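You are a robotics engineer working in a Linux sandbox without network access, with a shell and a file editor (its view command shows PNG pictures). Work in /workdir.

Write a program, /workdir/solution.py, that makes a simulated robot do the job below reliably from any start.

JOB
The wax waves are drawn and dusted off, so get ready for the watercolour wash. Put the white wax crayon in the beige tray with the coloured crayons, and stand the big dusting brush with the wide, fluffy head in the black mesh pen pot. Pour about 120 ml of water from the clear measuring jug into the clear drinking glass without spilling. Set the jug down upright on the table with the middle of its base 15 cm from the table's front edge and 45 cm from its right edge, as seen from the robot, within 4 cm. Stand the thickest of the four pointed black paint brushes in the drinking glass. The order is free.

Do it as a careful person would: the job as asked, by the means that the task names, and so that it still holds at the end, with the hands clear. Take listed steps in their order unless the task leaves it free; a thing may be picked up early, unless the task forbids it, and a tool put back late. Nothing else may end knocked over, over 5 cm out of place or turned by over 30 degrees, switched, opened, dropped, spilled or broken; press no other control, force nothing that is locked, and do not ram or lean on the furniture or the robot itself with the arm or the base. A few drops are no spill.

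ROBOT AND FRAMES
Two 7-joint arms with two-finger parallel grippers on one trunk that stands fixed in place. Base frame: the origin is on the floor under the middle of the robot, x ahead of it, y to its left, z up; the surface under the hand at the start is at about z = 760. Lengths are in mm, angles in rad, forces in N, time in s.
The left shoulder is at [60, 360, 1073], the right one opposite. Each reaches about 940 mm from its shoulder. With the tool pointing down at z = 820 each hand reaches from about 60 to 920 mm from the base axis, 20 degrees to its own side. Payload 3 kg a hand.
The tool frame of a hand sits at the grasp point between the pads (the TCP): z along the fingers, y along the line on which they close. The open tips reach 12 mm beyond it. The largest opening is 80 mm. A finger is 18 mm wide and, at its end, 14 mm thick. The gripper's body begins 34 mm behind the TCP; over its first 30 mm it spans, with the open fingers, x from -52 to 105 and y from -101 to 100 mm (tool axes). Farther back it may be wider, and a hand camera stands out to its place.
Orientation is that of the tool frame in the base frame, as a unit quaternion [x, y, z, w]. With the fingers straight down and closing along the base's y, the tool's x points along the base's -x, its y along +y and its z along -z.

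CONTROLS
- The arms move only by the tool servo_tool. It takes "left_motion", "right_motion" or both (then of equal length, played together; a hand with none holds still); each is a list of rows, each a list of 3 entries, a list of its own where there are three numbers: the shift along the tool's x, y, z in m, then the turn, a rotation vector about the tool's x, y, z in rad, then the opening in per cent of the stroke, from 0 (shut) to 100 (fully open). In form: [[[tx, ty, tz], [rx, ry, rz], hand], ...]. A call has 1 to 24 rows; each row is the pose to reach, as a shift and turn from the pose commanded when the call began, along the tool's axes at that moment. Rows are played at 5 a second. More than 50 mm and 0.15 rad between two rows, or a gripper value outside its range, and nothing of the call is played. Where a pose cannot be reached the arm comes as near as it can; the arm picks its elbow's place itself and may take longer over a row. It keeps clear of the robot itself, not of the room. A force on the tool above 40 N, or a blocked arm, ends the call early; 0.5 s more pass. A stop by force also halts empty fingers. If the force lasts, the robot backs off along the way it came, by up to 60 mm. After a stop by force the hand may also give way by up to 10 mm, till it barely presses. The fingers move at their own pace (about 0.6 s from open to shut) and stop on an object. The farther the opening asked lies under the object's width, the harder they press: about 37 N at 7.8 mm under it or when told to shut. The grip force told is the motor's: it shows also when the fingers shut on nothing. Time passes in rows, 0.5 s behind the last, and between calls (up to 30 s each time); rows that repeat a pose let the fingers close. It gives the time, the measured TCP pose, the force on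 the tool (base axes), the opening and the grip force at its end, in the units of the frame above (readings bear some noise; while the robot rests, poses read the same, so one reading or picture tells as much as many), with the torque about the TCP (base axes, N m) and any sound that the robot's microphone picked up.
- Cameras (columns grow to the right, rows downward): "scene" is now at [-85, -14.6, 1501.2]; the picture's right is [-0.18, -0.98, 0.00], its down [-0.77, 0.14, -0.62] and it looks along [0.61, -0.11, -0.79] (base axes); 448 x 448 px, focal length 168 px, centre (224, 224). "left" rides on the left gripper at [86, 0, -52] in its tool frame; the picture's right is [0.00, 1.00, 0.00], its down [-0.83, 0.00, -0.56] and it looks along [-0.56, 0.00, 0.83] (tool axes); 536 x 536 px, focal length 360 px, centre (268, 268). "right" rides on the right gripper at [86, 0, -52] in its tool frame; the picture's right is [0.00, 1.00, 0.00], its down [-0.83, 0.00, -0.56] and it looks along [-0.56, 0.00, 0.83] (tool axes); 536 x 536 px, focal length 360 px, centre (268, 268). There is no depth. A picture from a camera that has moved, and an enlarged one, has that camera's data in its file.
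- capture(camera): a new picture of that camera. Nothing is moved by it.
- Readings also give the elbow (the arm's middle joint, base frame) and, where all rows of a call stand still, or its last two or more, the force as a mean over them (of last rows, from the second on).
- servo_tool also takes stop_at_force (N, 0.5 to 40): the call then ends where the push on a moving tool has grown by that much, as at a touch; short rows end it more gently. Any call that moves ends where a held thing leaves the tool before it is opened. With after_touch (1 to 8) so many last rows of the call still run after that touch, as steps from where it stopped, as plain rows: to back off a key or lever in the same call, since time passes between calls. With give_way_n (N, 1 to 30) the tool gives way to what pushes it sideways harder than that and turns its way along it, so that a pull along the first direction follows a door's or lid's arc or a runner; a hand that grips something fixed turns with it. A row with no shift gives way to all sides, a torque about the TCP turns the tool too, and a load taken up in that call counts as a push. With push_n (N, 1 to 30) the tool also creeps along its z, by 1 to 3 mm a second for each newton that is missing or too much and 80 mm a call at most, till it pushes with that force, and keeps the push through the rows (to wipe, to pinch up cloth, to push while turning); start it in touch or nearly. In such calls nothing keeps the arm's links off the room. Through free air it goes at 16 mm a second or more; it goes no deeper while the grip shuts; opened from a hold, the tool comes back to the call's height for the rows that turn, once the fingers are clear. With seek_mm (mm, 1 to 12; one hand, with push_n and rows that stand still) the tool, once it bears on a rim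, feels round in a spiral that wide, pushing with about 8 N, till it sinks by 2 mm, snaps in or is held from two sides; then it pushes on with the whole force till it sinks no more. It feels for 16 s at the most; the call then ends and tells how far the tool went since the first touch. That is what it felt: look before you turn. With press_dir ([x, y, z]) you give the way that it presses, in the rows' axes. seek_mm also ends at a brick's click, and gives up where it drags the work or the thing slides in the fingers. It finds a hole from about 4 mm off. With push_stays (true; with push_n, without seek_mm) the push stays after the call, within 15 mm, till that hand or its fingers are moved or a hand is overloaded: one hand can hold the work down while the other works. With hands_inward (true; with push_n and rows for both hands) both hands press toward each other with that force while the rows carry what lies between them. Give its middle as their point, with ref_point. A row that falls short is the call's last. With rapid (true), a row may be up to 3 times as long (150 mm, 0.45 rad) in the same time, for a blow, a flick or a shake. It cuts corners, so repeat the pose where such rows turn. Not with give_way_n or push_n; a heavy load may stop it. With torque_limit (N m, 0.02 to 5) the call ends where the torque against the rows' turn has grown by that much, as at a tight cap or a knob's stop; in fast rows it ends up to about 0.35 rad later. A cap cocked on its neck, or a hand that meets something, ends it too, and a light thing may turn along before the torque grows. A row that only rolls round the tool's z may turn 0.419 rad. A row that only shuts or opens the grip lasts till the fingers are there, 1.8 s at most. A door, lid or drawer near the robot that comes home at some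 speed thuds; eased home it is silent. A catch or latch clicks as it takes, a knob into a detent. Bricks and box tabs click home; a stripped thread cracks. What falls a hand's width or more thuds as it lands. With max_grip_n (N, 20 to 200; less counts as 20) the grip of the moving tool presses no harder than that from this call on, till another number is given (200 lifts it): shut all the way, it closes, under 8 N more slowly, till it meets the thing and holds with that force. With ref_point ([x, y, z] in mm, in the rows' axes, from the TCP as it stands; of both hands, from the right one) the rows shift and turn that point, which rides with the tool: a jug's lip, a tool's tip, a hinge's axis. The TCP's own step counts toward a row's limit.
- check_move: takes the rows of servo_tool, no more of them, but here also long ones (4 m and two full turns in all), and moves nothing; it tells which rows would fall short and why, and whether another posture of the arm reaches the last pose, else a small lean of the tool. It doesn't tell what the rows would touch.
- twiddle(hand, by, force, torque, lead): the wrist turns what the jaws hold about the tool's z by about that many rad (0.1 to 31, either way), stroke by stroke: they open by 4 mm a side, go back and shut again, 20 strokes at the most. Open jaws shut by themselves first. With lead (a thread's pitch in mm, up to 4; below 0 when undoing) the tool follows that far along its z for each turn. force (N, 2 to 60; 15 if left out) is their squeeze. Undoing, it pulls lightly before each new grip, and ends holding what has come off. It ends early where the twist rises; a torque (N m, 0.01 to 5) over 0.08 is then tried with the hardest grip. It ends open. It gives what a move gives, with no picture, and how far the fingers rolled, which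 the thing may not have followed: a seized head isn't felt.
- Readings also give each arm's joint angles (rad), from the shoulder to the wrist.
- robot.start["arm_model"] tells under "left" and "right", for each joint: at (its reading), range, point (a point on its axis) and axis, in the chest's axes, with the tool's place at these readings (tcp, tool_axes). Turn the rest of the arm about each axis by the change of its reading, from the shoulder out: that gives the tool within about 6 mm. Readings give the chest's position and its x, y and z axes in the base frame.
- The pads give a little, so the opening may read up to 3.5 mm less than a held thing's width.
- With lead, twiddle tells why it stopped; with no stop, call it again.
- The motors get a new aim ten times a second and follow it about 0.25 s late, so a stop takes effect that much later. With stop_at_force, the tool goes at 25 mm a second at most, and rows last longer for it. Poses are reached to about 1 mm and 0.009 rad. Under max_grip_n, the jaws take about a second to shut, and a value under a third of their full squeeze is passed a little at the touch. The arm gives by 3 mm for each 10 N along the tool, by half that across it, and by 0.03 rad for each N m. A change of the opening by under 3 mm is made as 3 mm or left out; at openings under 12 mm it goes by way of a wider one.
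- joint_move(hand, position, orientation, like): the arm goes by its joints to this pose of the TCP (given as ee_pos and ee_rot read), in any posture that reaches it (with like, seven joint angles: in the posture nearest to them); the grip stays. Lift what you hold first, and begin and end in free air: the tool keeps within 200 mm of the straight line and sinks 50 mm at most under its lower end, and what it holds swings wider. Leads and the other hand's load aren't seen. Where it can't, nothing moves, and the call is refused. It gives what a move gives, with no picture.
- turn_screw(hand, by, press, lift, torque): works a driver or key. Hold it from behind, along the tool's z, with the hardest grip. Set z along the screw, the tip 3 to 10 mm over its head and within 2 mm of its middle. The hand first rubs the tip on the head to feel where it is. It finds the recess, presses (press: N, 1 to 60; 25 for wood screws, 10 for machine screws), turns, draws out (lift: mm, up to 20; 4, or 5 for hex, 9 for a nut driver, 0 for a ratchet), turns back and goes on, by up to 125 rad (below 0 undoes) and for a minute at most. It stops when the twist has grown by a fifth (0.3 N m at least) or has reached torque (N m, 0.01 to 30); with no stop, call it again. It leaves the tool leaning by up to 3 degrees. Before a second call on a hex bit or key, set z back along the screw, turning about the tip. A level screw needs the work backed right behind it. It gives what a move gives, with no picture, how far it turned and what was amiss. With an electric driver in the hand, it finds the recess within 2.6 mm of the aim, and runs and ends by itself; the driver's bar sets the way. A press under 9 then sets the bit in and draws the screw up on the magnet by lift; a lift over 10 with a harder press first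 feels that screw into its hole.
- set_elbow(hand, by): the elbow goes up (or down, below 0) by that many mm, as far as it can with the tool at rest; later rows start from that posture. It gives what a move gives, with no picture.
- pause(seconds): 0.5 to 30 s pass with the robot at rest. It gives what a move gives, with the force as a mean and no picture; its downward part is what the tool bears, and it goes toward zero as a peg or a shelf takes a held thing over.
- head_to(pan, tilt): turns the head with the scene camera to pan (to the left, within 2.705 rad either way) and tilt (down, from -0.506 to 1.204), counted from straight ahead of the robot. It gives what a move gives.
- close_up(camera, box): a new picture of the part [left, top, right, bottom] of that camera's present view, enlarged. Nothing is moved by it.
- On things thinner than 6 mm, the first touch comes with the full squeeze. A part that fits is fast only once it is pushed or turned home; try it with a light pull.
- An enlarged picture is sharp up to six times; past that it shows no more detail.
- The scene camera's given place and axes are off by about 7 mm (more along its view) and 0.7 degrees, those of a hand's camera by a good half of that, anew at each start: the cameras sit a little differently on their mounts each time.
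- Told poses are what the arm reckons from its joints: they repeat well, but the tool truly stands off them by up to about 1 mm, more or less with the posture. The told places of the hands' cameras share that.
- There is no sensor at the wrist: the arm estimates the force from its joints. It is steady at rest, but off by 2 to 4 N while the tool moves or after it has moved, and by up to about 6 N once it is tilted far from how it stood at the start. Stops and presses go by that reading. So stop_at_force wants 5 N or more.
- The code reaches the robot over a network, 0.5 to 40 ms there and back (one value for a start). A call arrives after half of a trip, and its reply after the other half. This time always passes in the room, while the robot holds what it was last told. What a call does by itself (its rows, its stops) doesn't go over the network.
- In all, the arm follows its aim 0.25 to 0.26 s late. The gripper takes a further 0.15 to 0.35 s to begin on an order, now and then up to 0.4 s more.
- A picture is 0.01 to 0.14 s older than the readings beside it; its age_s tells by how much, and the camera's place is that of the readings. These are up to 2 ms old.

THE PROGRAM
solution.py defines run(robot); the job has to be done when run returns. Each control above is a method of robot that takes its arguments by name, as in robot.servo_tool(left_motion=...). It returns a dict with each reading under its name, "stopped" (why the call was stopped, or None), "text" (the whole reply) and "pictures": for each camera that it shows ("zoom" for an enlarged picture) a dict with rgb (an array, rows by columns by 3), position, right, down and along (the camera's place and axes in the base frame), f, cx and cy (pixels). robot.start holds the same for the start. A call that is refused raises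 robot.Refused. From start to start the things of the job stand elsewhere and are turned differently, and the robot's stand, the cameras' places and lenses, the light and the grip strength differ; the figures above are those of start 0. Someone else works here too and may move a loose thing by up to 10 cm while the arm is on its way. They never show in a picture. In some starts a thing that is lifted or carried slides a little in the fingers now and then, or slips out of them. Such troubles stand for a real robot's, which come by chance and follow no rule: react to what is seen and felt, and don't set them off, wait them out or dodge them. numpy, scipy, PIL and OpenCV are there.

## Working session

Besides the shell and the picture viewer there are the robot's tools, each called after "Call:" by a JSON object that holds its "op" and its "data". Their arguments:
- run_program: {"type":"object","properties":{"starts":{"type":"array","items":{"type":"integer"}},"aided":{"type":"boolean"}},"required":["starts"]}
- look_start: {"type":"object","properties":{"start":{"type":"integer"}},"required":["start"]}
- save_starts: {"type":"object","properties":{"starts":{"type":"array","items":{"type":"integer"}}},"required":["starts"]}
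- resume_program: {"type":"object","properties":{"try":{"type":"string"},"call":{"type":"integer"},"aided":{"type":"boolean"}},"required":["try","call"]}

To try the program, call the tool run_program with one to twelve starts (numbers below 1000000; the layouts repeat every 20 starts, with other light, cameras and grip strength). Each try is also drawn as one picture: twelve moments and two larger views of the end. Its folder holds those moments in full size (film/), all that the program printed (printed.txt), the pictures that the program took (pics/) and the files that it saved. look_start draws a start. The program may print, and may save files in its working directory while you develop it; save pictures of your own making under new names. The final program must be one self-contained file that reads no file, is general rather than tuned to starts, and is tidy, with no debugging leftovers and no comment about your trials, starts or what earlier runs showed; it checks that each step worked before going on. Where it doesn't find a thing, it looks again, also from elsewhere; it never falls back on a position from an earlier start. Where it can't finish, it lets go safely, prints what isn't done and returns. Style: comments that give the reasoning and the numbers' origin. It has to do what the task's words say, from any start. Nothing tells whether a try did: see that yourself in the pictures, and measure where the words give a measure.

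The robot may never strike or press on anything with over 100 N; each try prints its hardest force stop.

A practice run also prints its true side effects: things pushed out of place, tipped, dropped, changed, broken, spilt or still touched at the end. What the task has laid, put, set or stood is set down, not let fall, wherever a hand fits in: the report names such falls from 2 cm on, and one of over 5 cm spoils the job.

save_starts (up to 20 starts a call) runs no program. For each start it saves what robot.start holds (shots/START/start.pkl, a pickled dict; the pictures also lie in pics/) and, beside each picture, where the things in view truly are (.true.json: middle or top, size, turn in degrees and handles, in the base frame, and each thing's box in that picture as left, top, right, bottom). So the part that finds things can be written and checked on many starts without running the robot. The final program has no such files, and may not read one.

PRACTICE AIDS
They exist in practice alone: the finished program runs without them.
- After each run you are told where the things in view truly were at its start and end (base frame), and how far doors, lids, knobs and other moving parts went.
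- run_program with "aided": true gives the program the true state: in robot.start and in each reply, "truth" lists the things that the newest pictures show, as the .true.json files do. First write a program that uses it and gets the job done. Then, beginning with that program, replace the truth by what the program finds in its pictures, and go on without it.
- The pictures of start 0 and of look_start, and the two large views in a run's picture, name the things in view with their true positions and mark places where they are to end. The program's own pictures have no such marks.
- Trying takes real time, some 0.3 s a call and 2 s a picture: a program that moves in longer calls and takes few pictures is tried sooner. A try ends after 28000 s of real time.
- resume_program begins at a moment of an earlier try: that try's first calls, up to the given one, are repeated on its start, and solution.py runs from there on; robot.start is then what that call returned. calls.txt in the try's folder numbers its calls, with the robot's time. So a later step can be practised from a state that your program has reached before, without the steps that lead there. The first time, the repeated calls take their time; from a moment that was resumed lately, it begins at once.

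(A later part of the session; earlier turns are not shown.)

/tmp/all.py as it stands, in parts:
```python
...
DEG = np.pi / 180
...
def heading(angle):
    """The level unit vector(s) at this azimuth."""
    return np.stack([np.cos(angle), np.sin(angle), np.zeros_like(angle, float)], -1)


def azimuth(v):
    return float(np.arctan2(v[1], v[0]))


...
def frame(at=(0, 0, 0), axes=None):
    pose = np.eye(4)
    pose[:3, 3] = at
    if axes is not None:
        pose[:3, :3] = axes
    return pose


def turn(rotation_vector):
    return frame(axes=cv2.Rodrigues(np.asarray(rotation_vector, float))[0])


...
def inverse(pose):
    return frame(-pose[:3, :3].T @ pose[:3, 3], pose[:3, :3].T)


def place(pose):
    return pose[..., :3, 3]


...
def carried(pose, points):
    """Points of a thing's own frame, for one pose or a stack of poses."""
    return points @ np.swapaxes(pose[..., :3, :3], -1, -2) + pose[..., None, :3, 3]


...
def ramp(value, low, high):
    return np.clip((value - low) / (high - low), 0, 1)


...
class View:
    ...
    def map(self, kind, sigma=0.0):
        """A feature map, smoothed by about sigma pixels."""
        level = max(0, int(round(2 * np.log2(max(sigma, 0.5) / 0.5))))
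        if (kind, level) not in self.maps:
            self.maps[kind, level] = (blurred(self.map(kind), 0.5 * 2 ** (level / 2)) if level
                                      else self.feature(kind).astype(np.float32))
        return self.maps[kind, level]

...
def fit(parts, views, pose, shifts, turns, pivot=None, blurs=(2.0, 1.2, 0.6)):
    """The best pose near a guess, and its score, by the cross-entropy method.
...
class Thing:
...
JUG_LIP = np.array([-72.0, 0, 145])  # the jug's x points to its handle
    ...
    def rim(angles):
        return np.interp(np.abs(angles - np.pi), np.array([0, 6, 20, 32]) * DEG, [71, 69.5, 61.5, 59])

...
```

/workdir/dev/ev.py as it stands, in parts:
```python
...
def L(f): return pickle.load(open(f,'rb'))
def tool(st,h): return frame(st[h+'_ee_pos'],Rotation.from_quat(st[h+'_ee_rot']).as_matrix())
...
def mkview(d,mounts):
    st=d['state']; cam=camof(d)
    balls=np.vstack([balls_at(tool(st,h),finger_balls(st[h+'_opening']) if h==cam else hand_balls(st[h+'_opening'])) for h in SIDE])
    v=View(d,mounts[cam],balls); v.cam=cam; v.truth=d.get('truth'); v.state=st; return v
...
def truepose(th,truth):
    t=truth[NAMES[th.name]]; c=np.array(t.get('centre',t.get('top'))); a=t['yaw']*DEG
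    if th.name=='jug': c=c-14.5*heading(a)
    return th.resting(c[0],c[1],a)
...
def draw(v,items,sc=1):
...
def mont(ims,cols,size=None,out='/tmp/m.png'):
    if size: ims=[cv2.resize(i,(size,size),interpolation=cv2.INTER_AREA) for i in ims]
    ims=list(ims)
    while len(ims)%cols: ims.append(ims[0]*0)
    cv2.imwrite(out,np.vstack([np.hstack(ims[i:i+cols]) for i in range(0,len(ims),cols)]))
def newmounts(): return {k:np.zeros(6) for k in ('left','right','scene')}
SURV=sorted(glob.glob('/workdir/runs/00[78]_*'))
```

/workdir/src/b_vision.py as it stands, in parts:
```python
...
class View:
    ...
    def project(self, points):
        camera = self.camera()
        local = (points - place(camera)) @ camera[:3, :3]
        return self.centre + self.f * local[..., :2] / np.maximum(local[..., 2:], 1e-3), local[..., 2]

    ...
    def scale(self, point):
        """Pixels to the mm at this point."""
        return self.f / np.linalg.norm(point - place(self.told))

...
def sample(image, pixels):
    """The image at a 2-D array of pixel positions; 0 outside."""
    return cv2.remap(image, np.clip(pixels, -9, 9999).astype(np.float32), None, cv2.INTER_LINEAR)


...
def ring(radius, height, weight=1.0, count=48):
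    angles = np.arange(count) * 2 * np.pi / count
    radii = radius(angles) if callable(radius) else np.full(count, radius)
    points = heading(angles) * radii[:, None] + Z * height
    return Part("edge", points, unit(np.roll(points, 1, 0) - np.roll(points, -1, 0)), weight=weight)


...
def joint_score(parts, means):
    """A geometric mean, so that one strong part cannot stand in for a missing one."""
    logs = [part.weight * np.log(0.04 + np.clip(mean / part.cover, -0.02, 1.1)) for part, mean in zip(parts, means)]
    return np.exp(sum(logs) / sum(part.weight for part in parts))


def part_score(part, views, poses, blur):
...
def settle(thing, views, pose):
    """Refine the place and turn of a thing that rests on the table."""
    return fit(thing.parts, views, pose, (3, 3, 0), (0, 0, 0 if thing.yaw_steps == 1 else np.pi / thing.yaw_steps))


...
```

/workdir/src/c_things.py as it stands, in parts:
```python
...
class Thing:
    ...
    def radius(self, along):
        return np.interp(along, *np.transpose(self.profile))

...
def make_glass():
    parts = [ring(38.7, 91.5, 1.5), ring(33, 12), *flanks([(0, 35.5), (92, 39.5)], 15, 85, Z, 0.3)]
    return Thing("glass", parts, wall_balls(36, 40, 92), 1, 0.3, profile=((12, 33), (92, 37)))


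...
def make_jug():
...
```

```bash
cd /workdir/src; python - <<'E'
s=open('b_vision.py').read()
s=s.replace('''    logs = [part.weight * np.log(0.04 + np.clip(mean / part.cover, -0.02, 1.1)) for part, mean in zip(parts, means)]
''','''    logs = [part.weight * np.log(np.clip(mean / part.cover, 0, 1) + (0.08 if part.kind == "edge" else 0.03))
            for part, mean in zip(parts, means)]
''')
open('b_vision.py','w').write(s)
E
cd ../dev; (python t3.py gla,pen,jug,tra,whi; python t3.py dus,thi) | awk '/rank/{next} /^  /{print $1,$2,"..",$(NF/2+2),$(NF/2+3);next}{print $1}' | tr '\n' ' ' > /tmp/o1 &
cat > t5.py <<'E'
from ev import *
M=L('mounts.pkl'); ims=[]
for r in SURV:
    th=make_jug(); vs=[mkview(L(f),M[r]) for f in sorted(glob.glob(r+'/0[0-5]_*.pkl'))]; p,s=settle(th,vs,truepose(th,vs[-1].truth))
    hs=np.arange(0,100); sc=np.array([[part_score(ring(49+h*.0586+dr,h),vs,p[None],.5)[0] for h in hs] for dr in range(-3,4)])
    i,j=np.unravel_index(sc[:,15:].argmax(),sc[:,15:].shape); i0,j0=np.unravel_index(sc[:,:15].argmax(),sc[:,:15].shape)
    print(r[-2:],'level',j+15,'dr',i-3,round(sc[i,j+15],2),'| base',j0,i0-3,round(sc[i0,j0],2))
# capacity
g=np.mgrid[-75:75:1.,-60:60:1.,5.5:145:1.].reshape(3,-1).T; a=np.abs(np.arctan2(g[:,1],-g[:,0]))
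R=48.5+g[:,2]*.062+np.interp(a/DEG,[0,6,20,32],[12,10.5,2.5,0])*ramp(g[:,2],110,145)
g=g[np.hypot(g[:,0],g[:,1])<R]
print([(t,int(((g[:,2]-145)+(g[:,0]+70)*np.tan(t*DEG)<0).sum()/1000)) for t in range(30,88,4)]); print([(h,int((g[:,2]<h).sum()/1000)) for h in range(25,70,5)])
E
python t5.py; wait; cat /tmp/o1; grep -h "^59\|^66\|^73" ../runs/010*/printed.txt
```

```text
20 level 43 dr -1 0.49 | base 5 1 0.46
21 level 32 dr 0 0.32 | base 3 1 0.42
22 level 33 dr 0 0.47 | base 5 1 0.45
23 level 34 dr -1 0.43 | base 4 1 0.41
24 level 38 dr 0 0.45 | base 4 2 0.46
25 level 34 dr 0 0.41 | base 7 1 0.48
26 level 42 dr 0 0.49 | base 5 2 0.48
27 level 40 dr -1 0.41 | base 3 1 0.42
28 level 39 dr 0 0.48 | base 7 3 0.48
29 level 40 dr 0 0.49 | base 4 2 0.42
30 level 38 dr 0 0.45 | base 11 2 0.41
31 level 31 dr 0 0.4 | base 10 3 0.41
32 level 32 dr 0 0.42 | base 10 3 0.46
34 level 40 dr -1 0.42 | base 7 3 0.48
36 level 39 dr 0 0.5 | base 6 1 0.35
38 level 37 dr -2 0.43 | base 4 1 0.49
[(30, 853), (34, 790), (38, 723), (42, 649), (46, 568), (50, 476), (54, 380), (58, 289), (62, 208), (66, 137), (70, 80), (74, 35), (78, 7), (82, 0), (86, 0)]
[(25, 153), (30, 193), (35, 233), (40, 273), (45, 314), (50, 356), (55, 398), (60, 441), (65, 484)]
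glass true [0.61 .. [0.49 0.5 close [0.56 .. [0.5 0.53 false [0.34 .. [0.48 0.59 tray true [0.99 .. [0.9 0.7 close [0.87 .. [0.76 0.4 false [0.51 .. [0.58 1.04 pen true [0.86 .. [0.74 0.69 close [0.68 .. [0.62 0.47 false [0.54 .. [0.64 0.57 white true [0.92 .. [0.84 0.37 close [0.95 .. [0.93 0.51 false [ .. max [0.84 jug true [0.65 .. [0.53 0.43 close [0.55 .. [0.48 0.42 false [0.36 .. [0.44 0.51 dusting true [0.87 .. min [0.81 close [0.84 .. [0.81 0.98 false [ .. max [0.72 thick true [ .. [ 0.8 close [0.9 .. [0.86 1. false [0.68 .. [0.75 1. 59 ([542.0, -123.0, 918.0], -28.0, 63, 47.2, 20.3, -0.7) 32
66 ([538.0, -119.0, 925.0], -25.0, 70, 47.2, 20.6, -1.3) 206
73 ([533.0, -115.0, 935.0], -19.0, 77, 47.2, 19.7, 1.5) 461
59 ([614.0, -171.0, 922.0], -41.0, 60, 47.9, 20.6, -3.9) 18
66 ([610.0, -166.0, 929.0], -40.0, 68, 47.9, 20.5, -3.1) 183
73 ([604.0, -162.0, 935.0], -41.0, 74, 47.9, 20.7, -3.8) 435
59 ([562.0, -25.0, 922.0], -40.0, 61, 47.9, 21.1, -7.5) 19
66 ([558.0, -21.0, 928.0], -40.0, 68, 47.9, 21.2, -7.2) 170
73 ([553.0, -16.0, 936.0], -41.0, 75, 47.9, 21.5, -7.5) 407
59 ([577.0, -94.0, 919.0], -40.0, 63, 47.9, 27.6, -4.4) 28
66 ([573.0, -91.0, 926.0], -39.0, 70, 47.9, 28.1, -2.5) 199
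73 ([568.0, -87.0, 934.0], -39.0, 77, 47.5, 27.3, -2.7) 452
59 ([531.0, 11.0, 922.0], -39.0, 59, 48.0, 37.3, -3.4) 19
66 ([527.0, 14.0, 928.0], -39.0, 67, 48.0, 37.0, -3.9) 189
73 ([525.0, 17.0, 936.0], -27.0, 75, 47.6, 34.4, -3.5) 451
```

```bash
cd /workdir
cd dev; cat > t6.py <<'E'
from ev import *
rows=[]
for s in (5,13,19,7,17):
    fs=sorted(glob.glob(f'../runs/010_start{s}/*_[wx]0*.pkl')); m=newmounts(); vs=[mkview(L(f),m) for f in fs]
    g=make_glass(); p,sc=fit(g.parts,vs[:1],truepose(g,vs[0].truth),(4,4,4),(0,0,0))
    ref=vs[0].map('tone',1); ims=[]
    u=vs[0].project(place(p)+Z*46)[0]
    for v in [vs[k] for k in (1,2,3,4,5,6,7,8,10)]:
        t=v.map('tone',1); gain=np.median(t/ref); d=t/gain-ref
        ims.append(cv2.resize(cv2.getRectSubPix(np.clip(128+6*d,0,255).astype('u1'),(170,220),tuple(u))[::-1,::-1],None,fx=1.1,fy=1.1))
    rows.append(np.hstack(ims)); print(s,sc,gain)
cv2.imwrite('/tmp/m.png',np.vstack(rows))
E
python t6.py
```

```text
5 0.6840432717878742 1.0219827
13 0.5906984778012694 0.9520823
19 0.579663886065311 0.9979776
7 0.6774851713651864 0.979933
17 0.5682689666272736 1.010905
```

View /tmp/m.png

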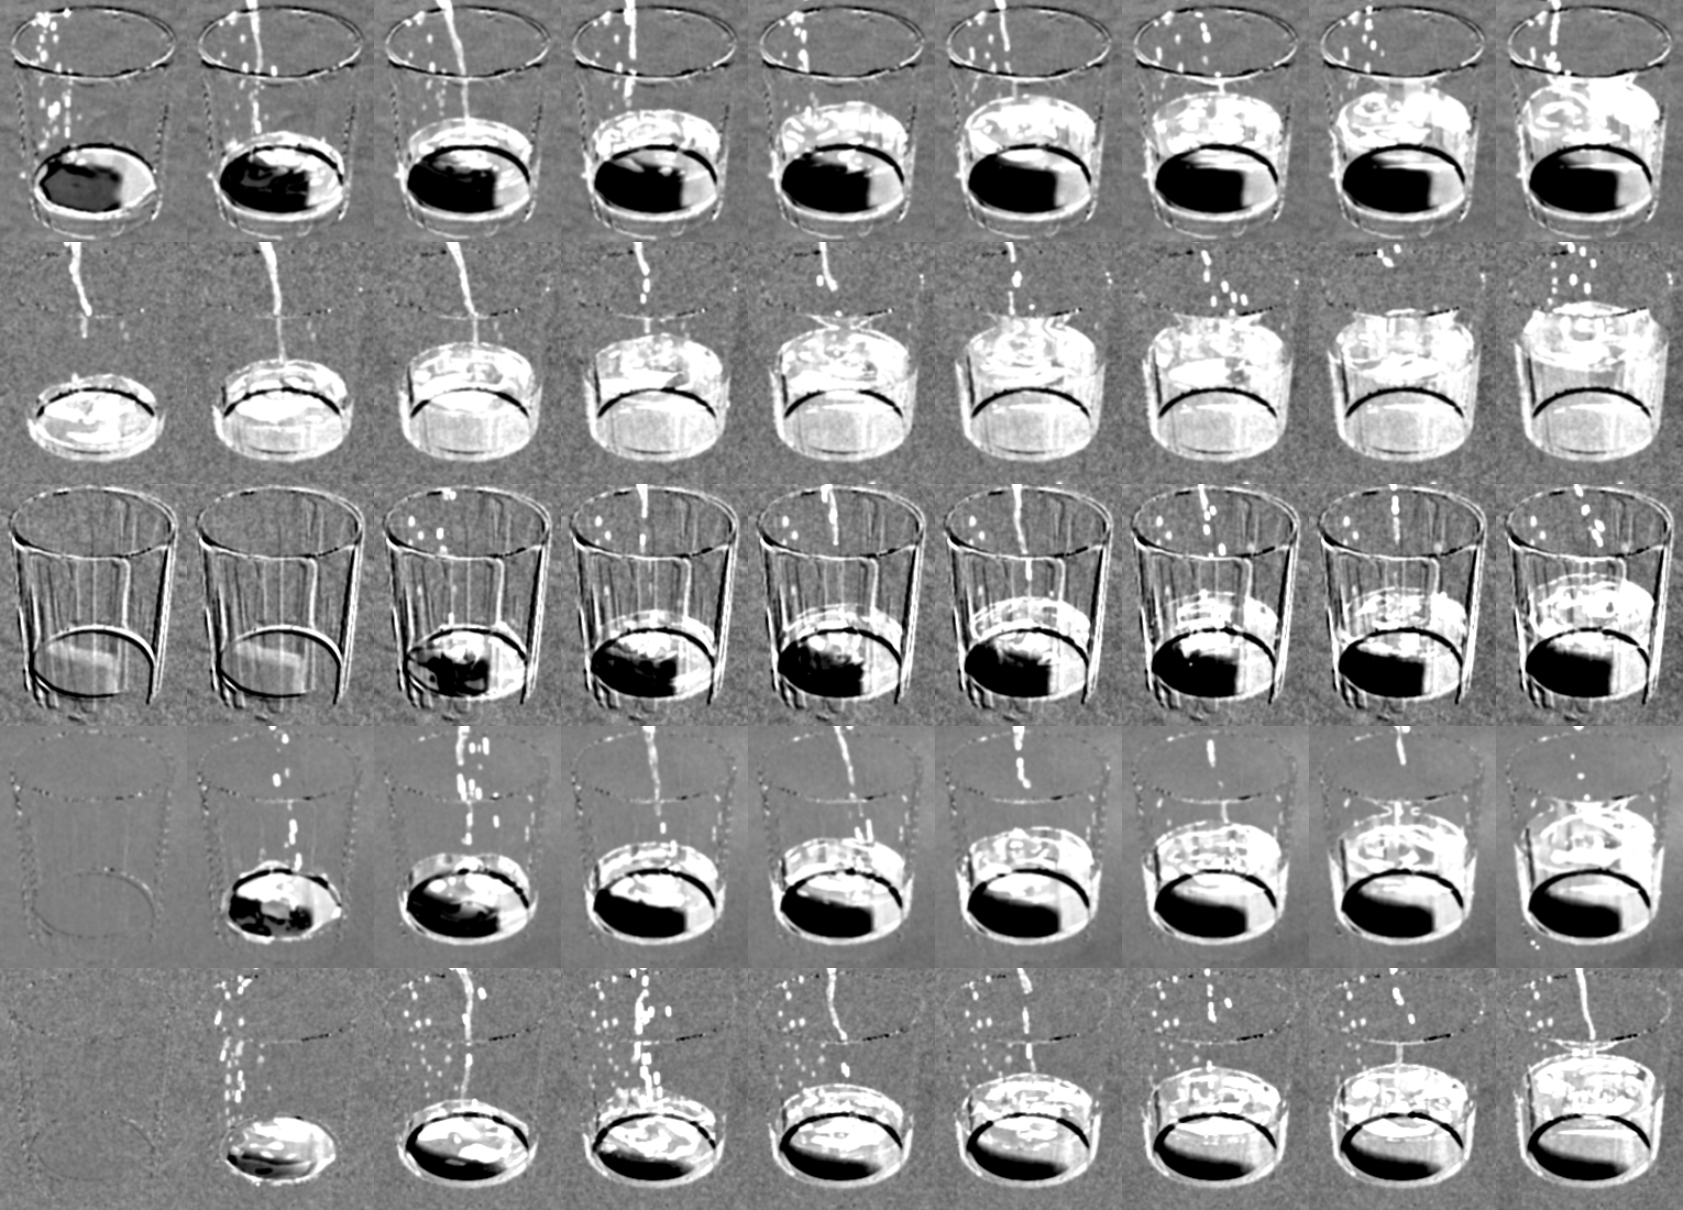

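```bash
cd /workdir/src; cat > e_water.py <<'E'


# ------------------------------------------------------------------ the water in the glass

def volume_at(glass, level):
    """Millilitres in the glass, a cone's frustum, when the water stands this high over the table."""
    floor = glass.profile[0][0]
    a, b = glass.radius(floor), glass.radius(level)
    return np.pi * (level - floor) * (a * a + a * b + b * b) / 3000


def water_level(glass, before, now):
    """The level at which the glass's far wall stops looking different from an earlier picture.

    Both views are from the same place, a little above the rim. None if nothing differs.
    """
    levels = np.arange(2, 80, 0.5)
    away = azimuth(place(glass.pose) - place(now.told))
    wall = (heading(away + np.arange(-56, 57, 2) * DEG) * glass.radius(levels)[:, None, None]
            + levels[:, None, None] * Z + place(glass.pose))
    old, new = (sample(view.map("tone", 0.5 * view.scale(place(glass.pose))), view.project(wall)[0])
                for view in (before, now))
    dry = levels > 66  # the top of the wall gives the change of exposure, and the grain
    change = np.abs(new / np.median((new / np.maximum(old, 1))[dry]) - old)
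    limit = 2.5 + 3 * np.median(change[dry])
    gain = np.cumsum(ramp(change, 0.7 * limit, 1.5 * limit).mean(1) - 0.5)
    gain -= np.minimum.accumulate(gain)  # the longest band of rows that have mostly changed
    return levels[gain.argmax()] if gain.max() > 1 else None
E
cd ../dev; cat > t7.py <<'E'
from ev import *
ims=[]
for s in (5,13,19,7,17):
    fs=sorted(glob.glob(f'../runs/010_start{s}/*_[wx]0*.pkl'))+glob.glob(f'../runs/010_start{s}/*_end.pkl'); m=newmounts(); vs=[mkview(L(f),m) for f in fs]
    g=make_glass(); tp=truepose(g,vs[0].truth); p,sc=fit(g.parts,vs[:1],tp,(4,4,4),(0,0,0))
    m['left'][:3]=vs[0].told[:3,:3].T@(place(tp)-place(p)); g.pose=tp
    lv=[water_level(g,vs[0],v) for v in vs[1:]]
    ve=mkview(L(glob.glob(f'../runs/010_start{s}/*_endz.pkl')[0]),m); hs=np.arange(14,85,.25); e=[part_score(ring(g.radius(h),h),[ve],tp[None],.3)[0] for h in hs]
    print(s,[int(volume_at(g,l)) if l else None for l in lv],lv[-1],hs[np.argmax(e)],round(max(e),2))
    jug=make_jug(); grip=frame([79,0,116])@turn(-90*DEG*Z)@turn(np.pi*X); held=inverse(grip); out=''
    for k,v in enumerate(vs[:-1]):
        T=tool(v.state,'right'); t=time.time()
        p,sc=fit(jug.parts,[v],T@held,(2,1,3),np.array([2,4,2])*DEG,T); held=inverse(T)@p
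        if k%4==1:
            tr=v.truth['measuring jug']; c=carried(p,np.array([[14.5,0,72.5]]))[0]
            out+=f"  {sc:.2f} e{(c-tr['centre']).round(0)} tilt {np.arccos(p[2,2])/DEG:.0f}/{tr['tilt']} lip{(carried(p,JUG_LIP[None])[0]-carried(T@inverse(grip),JUG_LIP[None])[0]).round(0)}"
        if k in(1,13): ims.append(draw(v,[(jug.parts,p),(g.parts,tp)])[::-1,::-1])
    print(out,time.time()-t)
mont(ims[:8],4,450)
E
python t7.py
```

```text
5 [-10, 29, 61, 81, 92, 111, 120, 131, 153, 154, 166, 174, 184, 192, 184] 62.0 60.75 0.55
  0.68 e[ 2.  3. -2.] tilt 62/63 lip[ 13.  -7. -11.]  0.69 e[ 2. -1. -3.] tilt 68/69 lip[ 12. -14.  -9.]  0.67 e[ 2. -1. -4.] tilt 72/73 lip[ 13. -15.  -8.]  0.71 e[ 0. -4. -1.] tilt 78/77 lip[ 14. -17.  -8.] 0.13797616958618164
13 [25, 59, 96, 109, 130, 145, 153, 170, 178, 186, 196, 208, 216, None, -3] 11.0 70.0 0.46
  0.66 e[ 0.  0. -4.] tilt 62/63 lip[  8. -14. -11.]  0.67 e[ 0. -1. -4.] tilt 68/69 lip[  7. -19.  -9.]  0.61 e[ 2.  2. -3.] tilt 72/73 lip[  7. -19.  -8.]  0.65 e[ 2.  3. -2.] tilt 77/77 lip[  7. -19.  -6.] 0.12529397010803223
19 [None, None, 3, 29, 43, 59, 70, 81, 96, 111, 122, 128, 145, 149, 139] 50.5 50.0 0.34
  0.65 e[ 1.  5. -1.] tilt 60/61 lip[ 7.  4. -1.]  0.62 e[ 1.  4. -1.] tilt 66/67 lip[ 8.  3. -1.]  0.67 e[0. 0. 1.] tilt 71/71 lip[ 8. -1. -1.]  0.68 e[ 0. -1.  0.] tilt 76/75 lip[ 7. -6. -2.] 0.12410974502563477
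7 [None, 6, 40, 59, 72, 92, 107, 128, 137, 153, 180, 188, 198, 208, 202] 66.5 65.25 0.57
  0.66 e[ 1.  7. -0.] tilt 58/59 lip[2. 6. 3.]  0.69 e[ 0.  3. -1.] tilt 64/65 lip[4. 6. 3.]  0.74 e[ 1. -5.  0.] tilt 70/70 lip[ 3. -6.  0.]  0.74 e[ 0. -3. -1.] tilt 75/75 lip[  5. -11.  -2.] 0.11844992637634277
17 [None, -15, 27, 41, 59, 81, 96, 105, 111, 133, 141, 156, 162, 168, 160] 56.0 55.0 0.46
  0.61 e[0. 2. 1.] tilt 60/60 lip[4. 1. 0.]  0.60 e[1. 5. 0.] tilt 66/66 lip[6. 4. 1.]  0.65 e[ 0.  0. -0.] tilt 70/70 lip[6. 2. 1.]  0.65 e[ 0. -0. -1.] tilt 73/74 lip[7. 2. 1.] 0.12161564826965332
```

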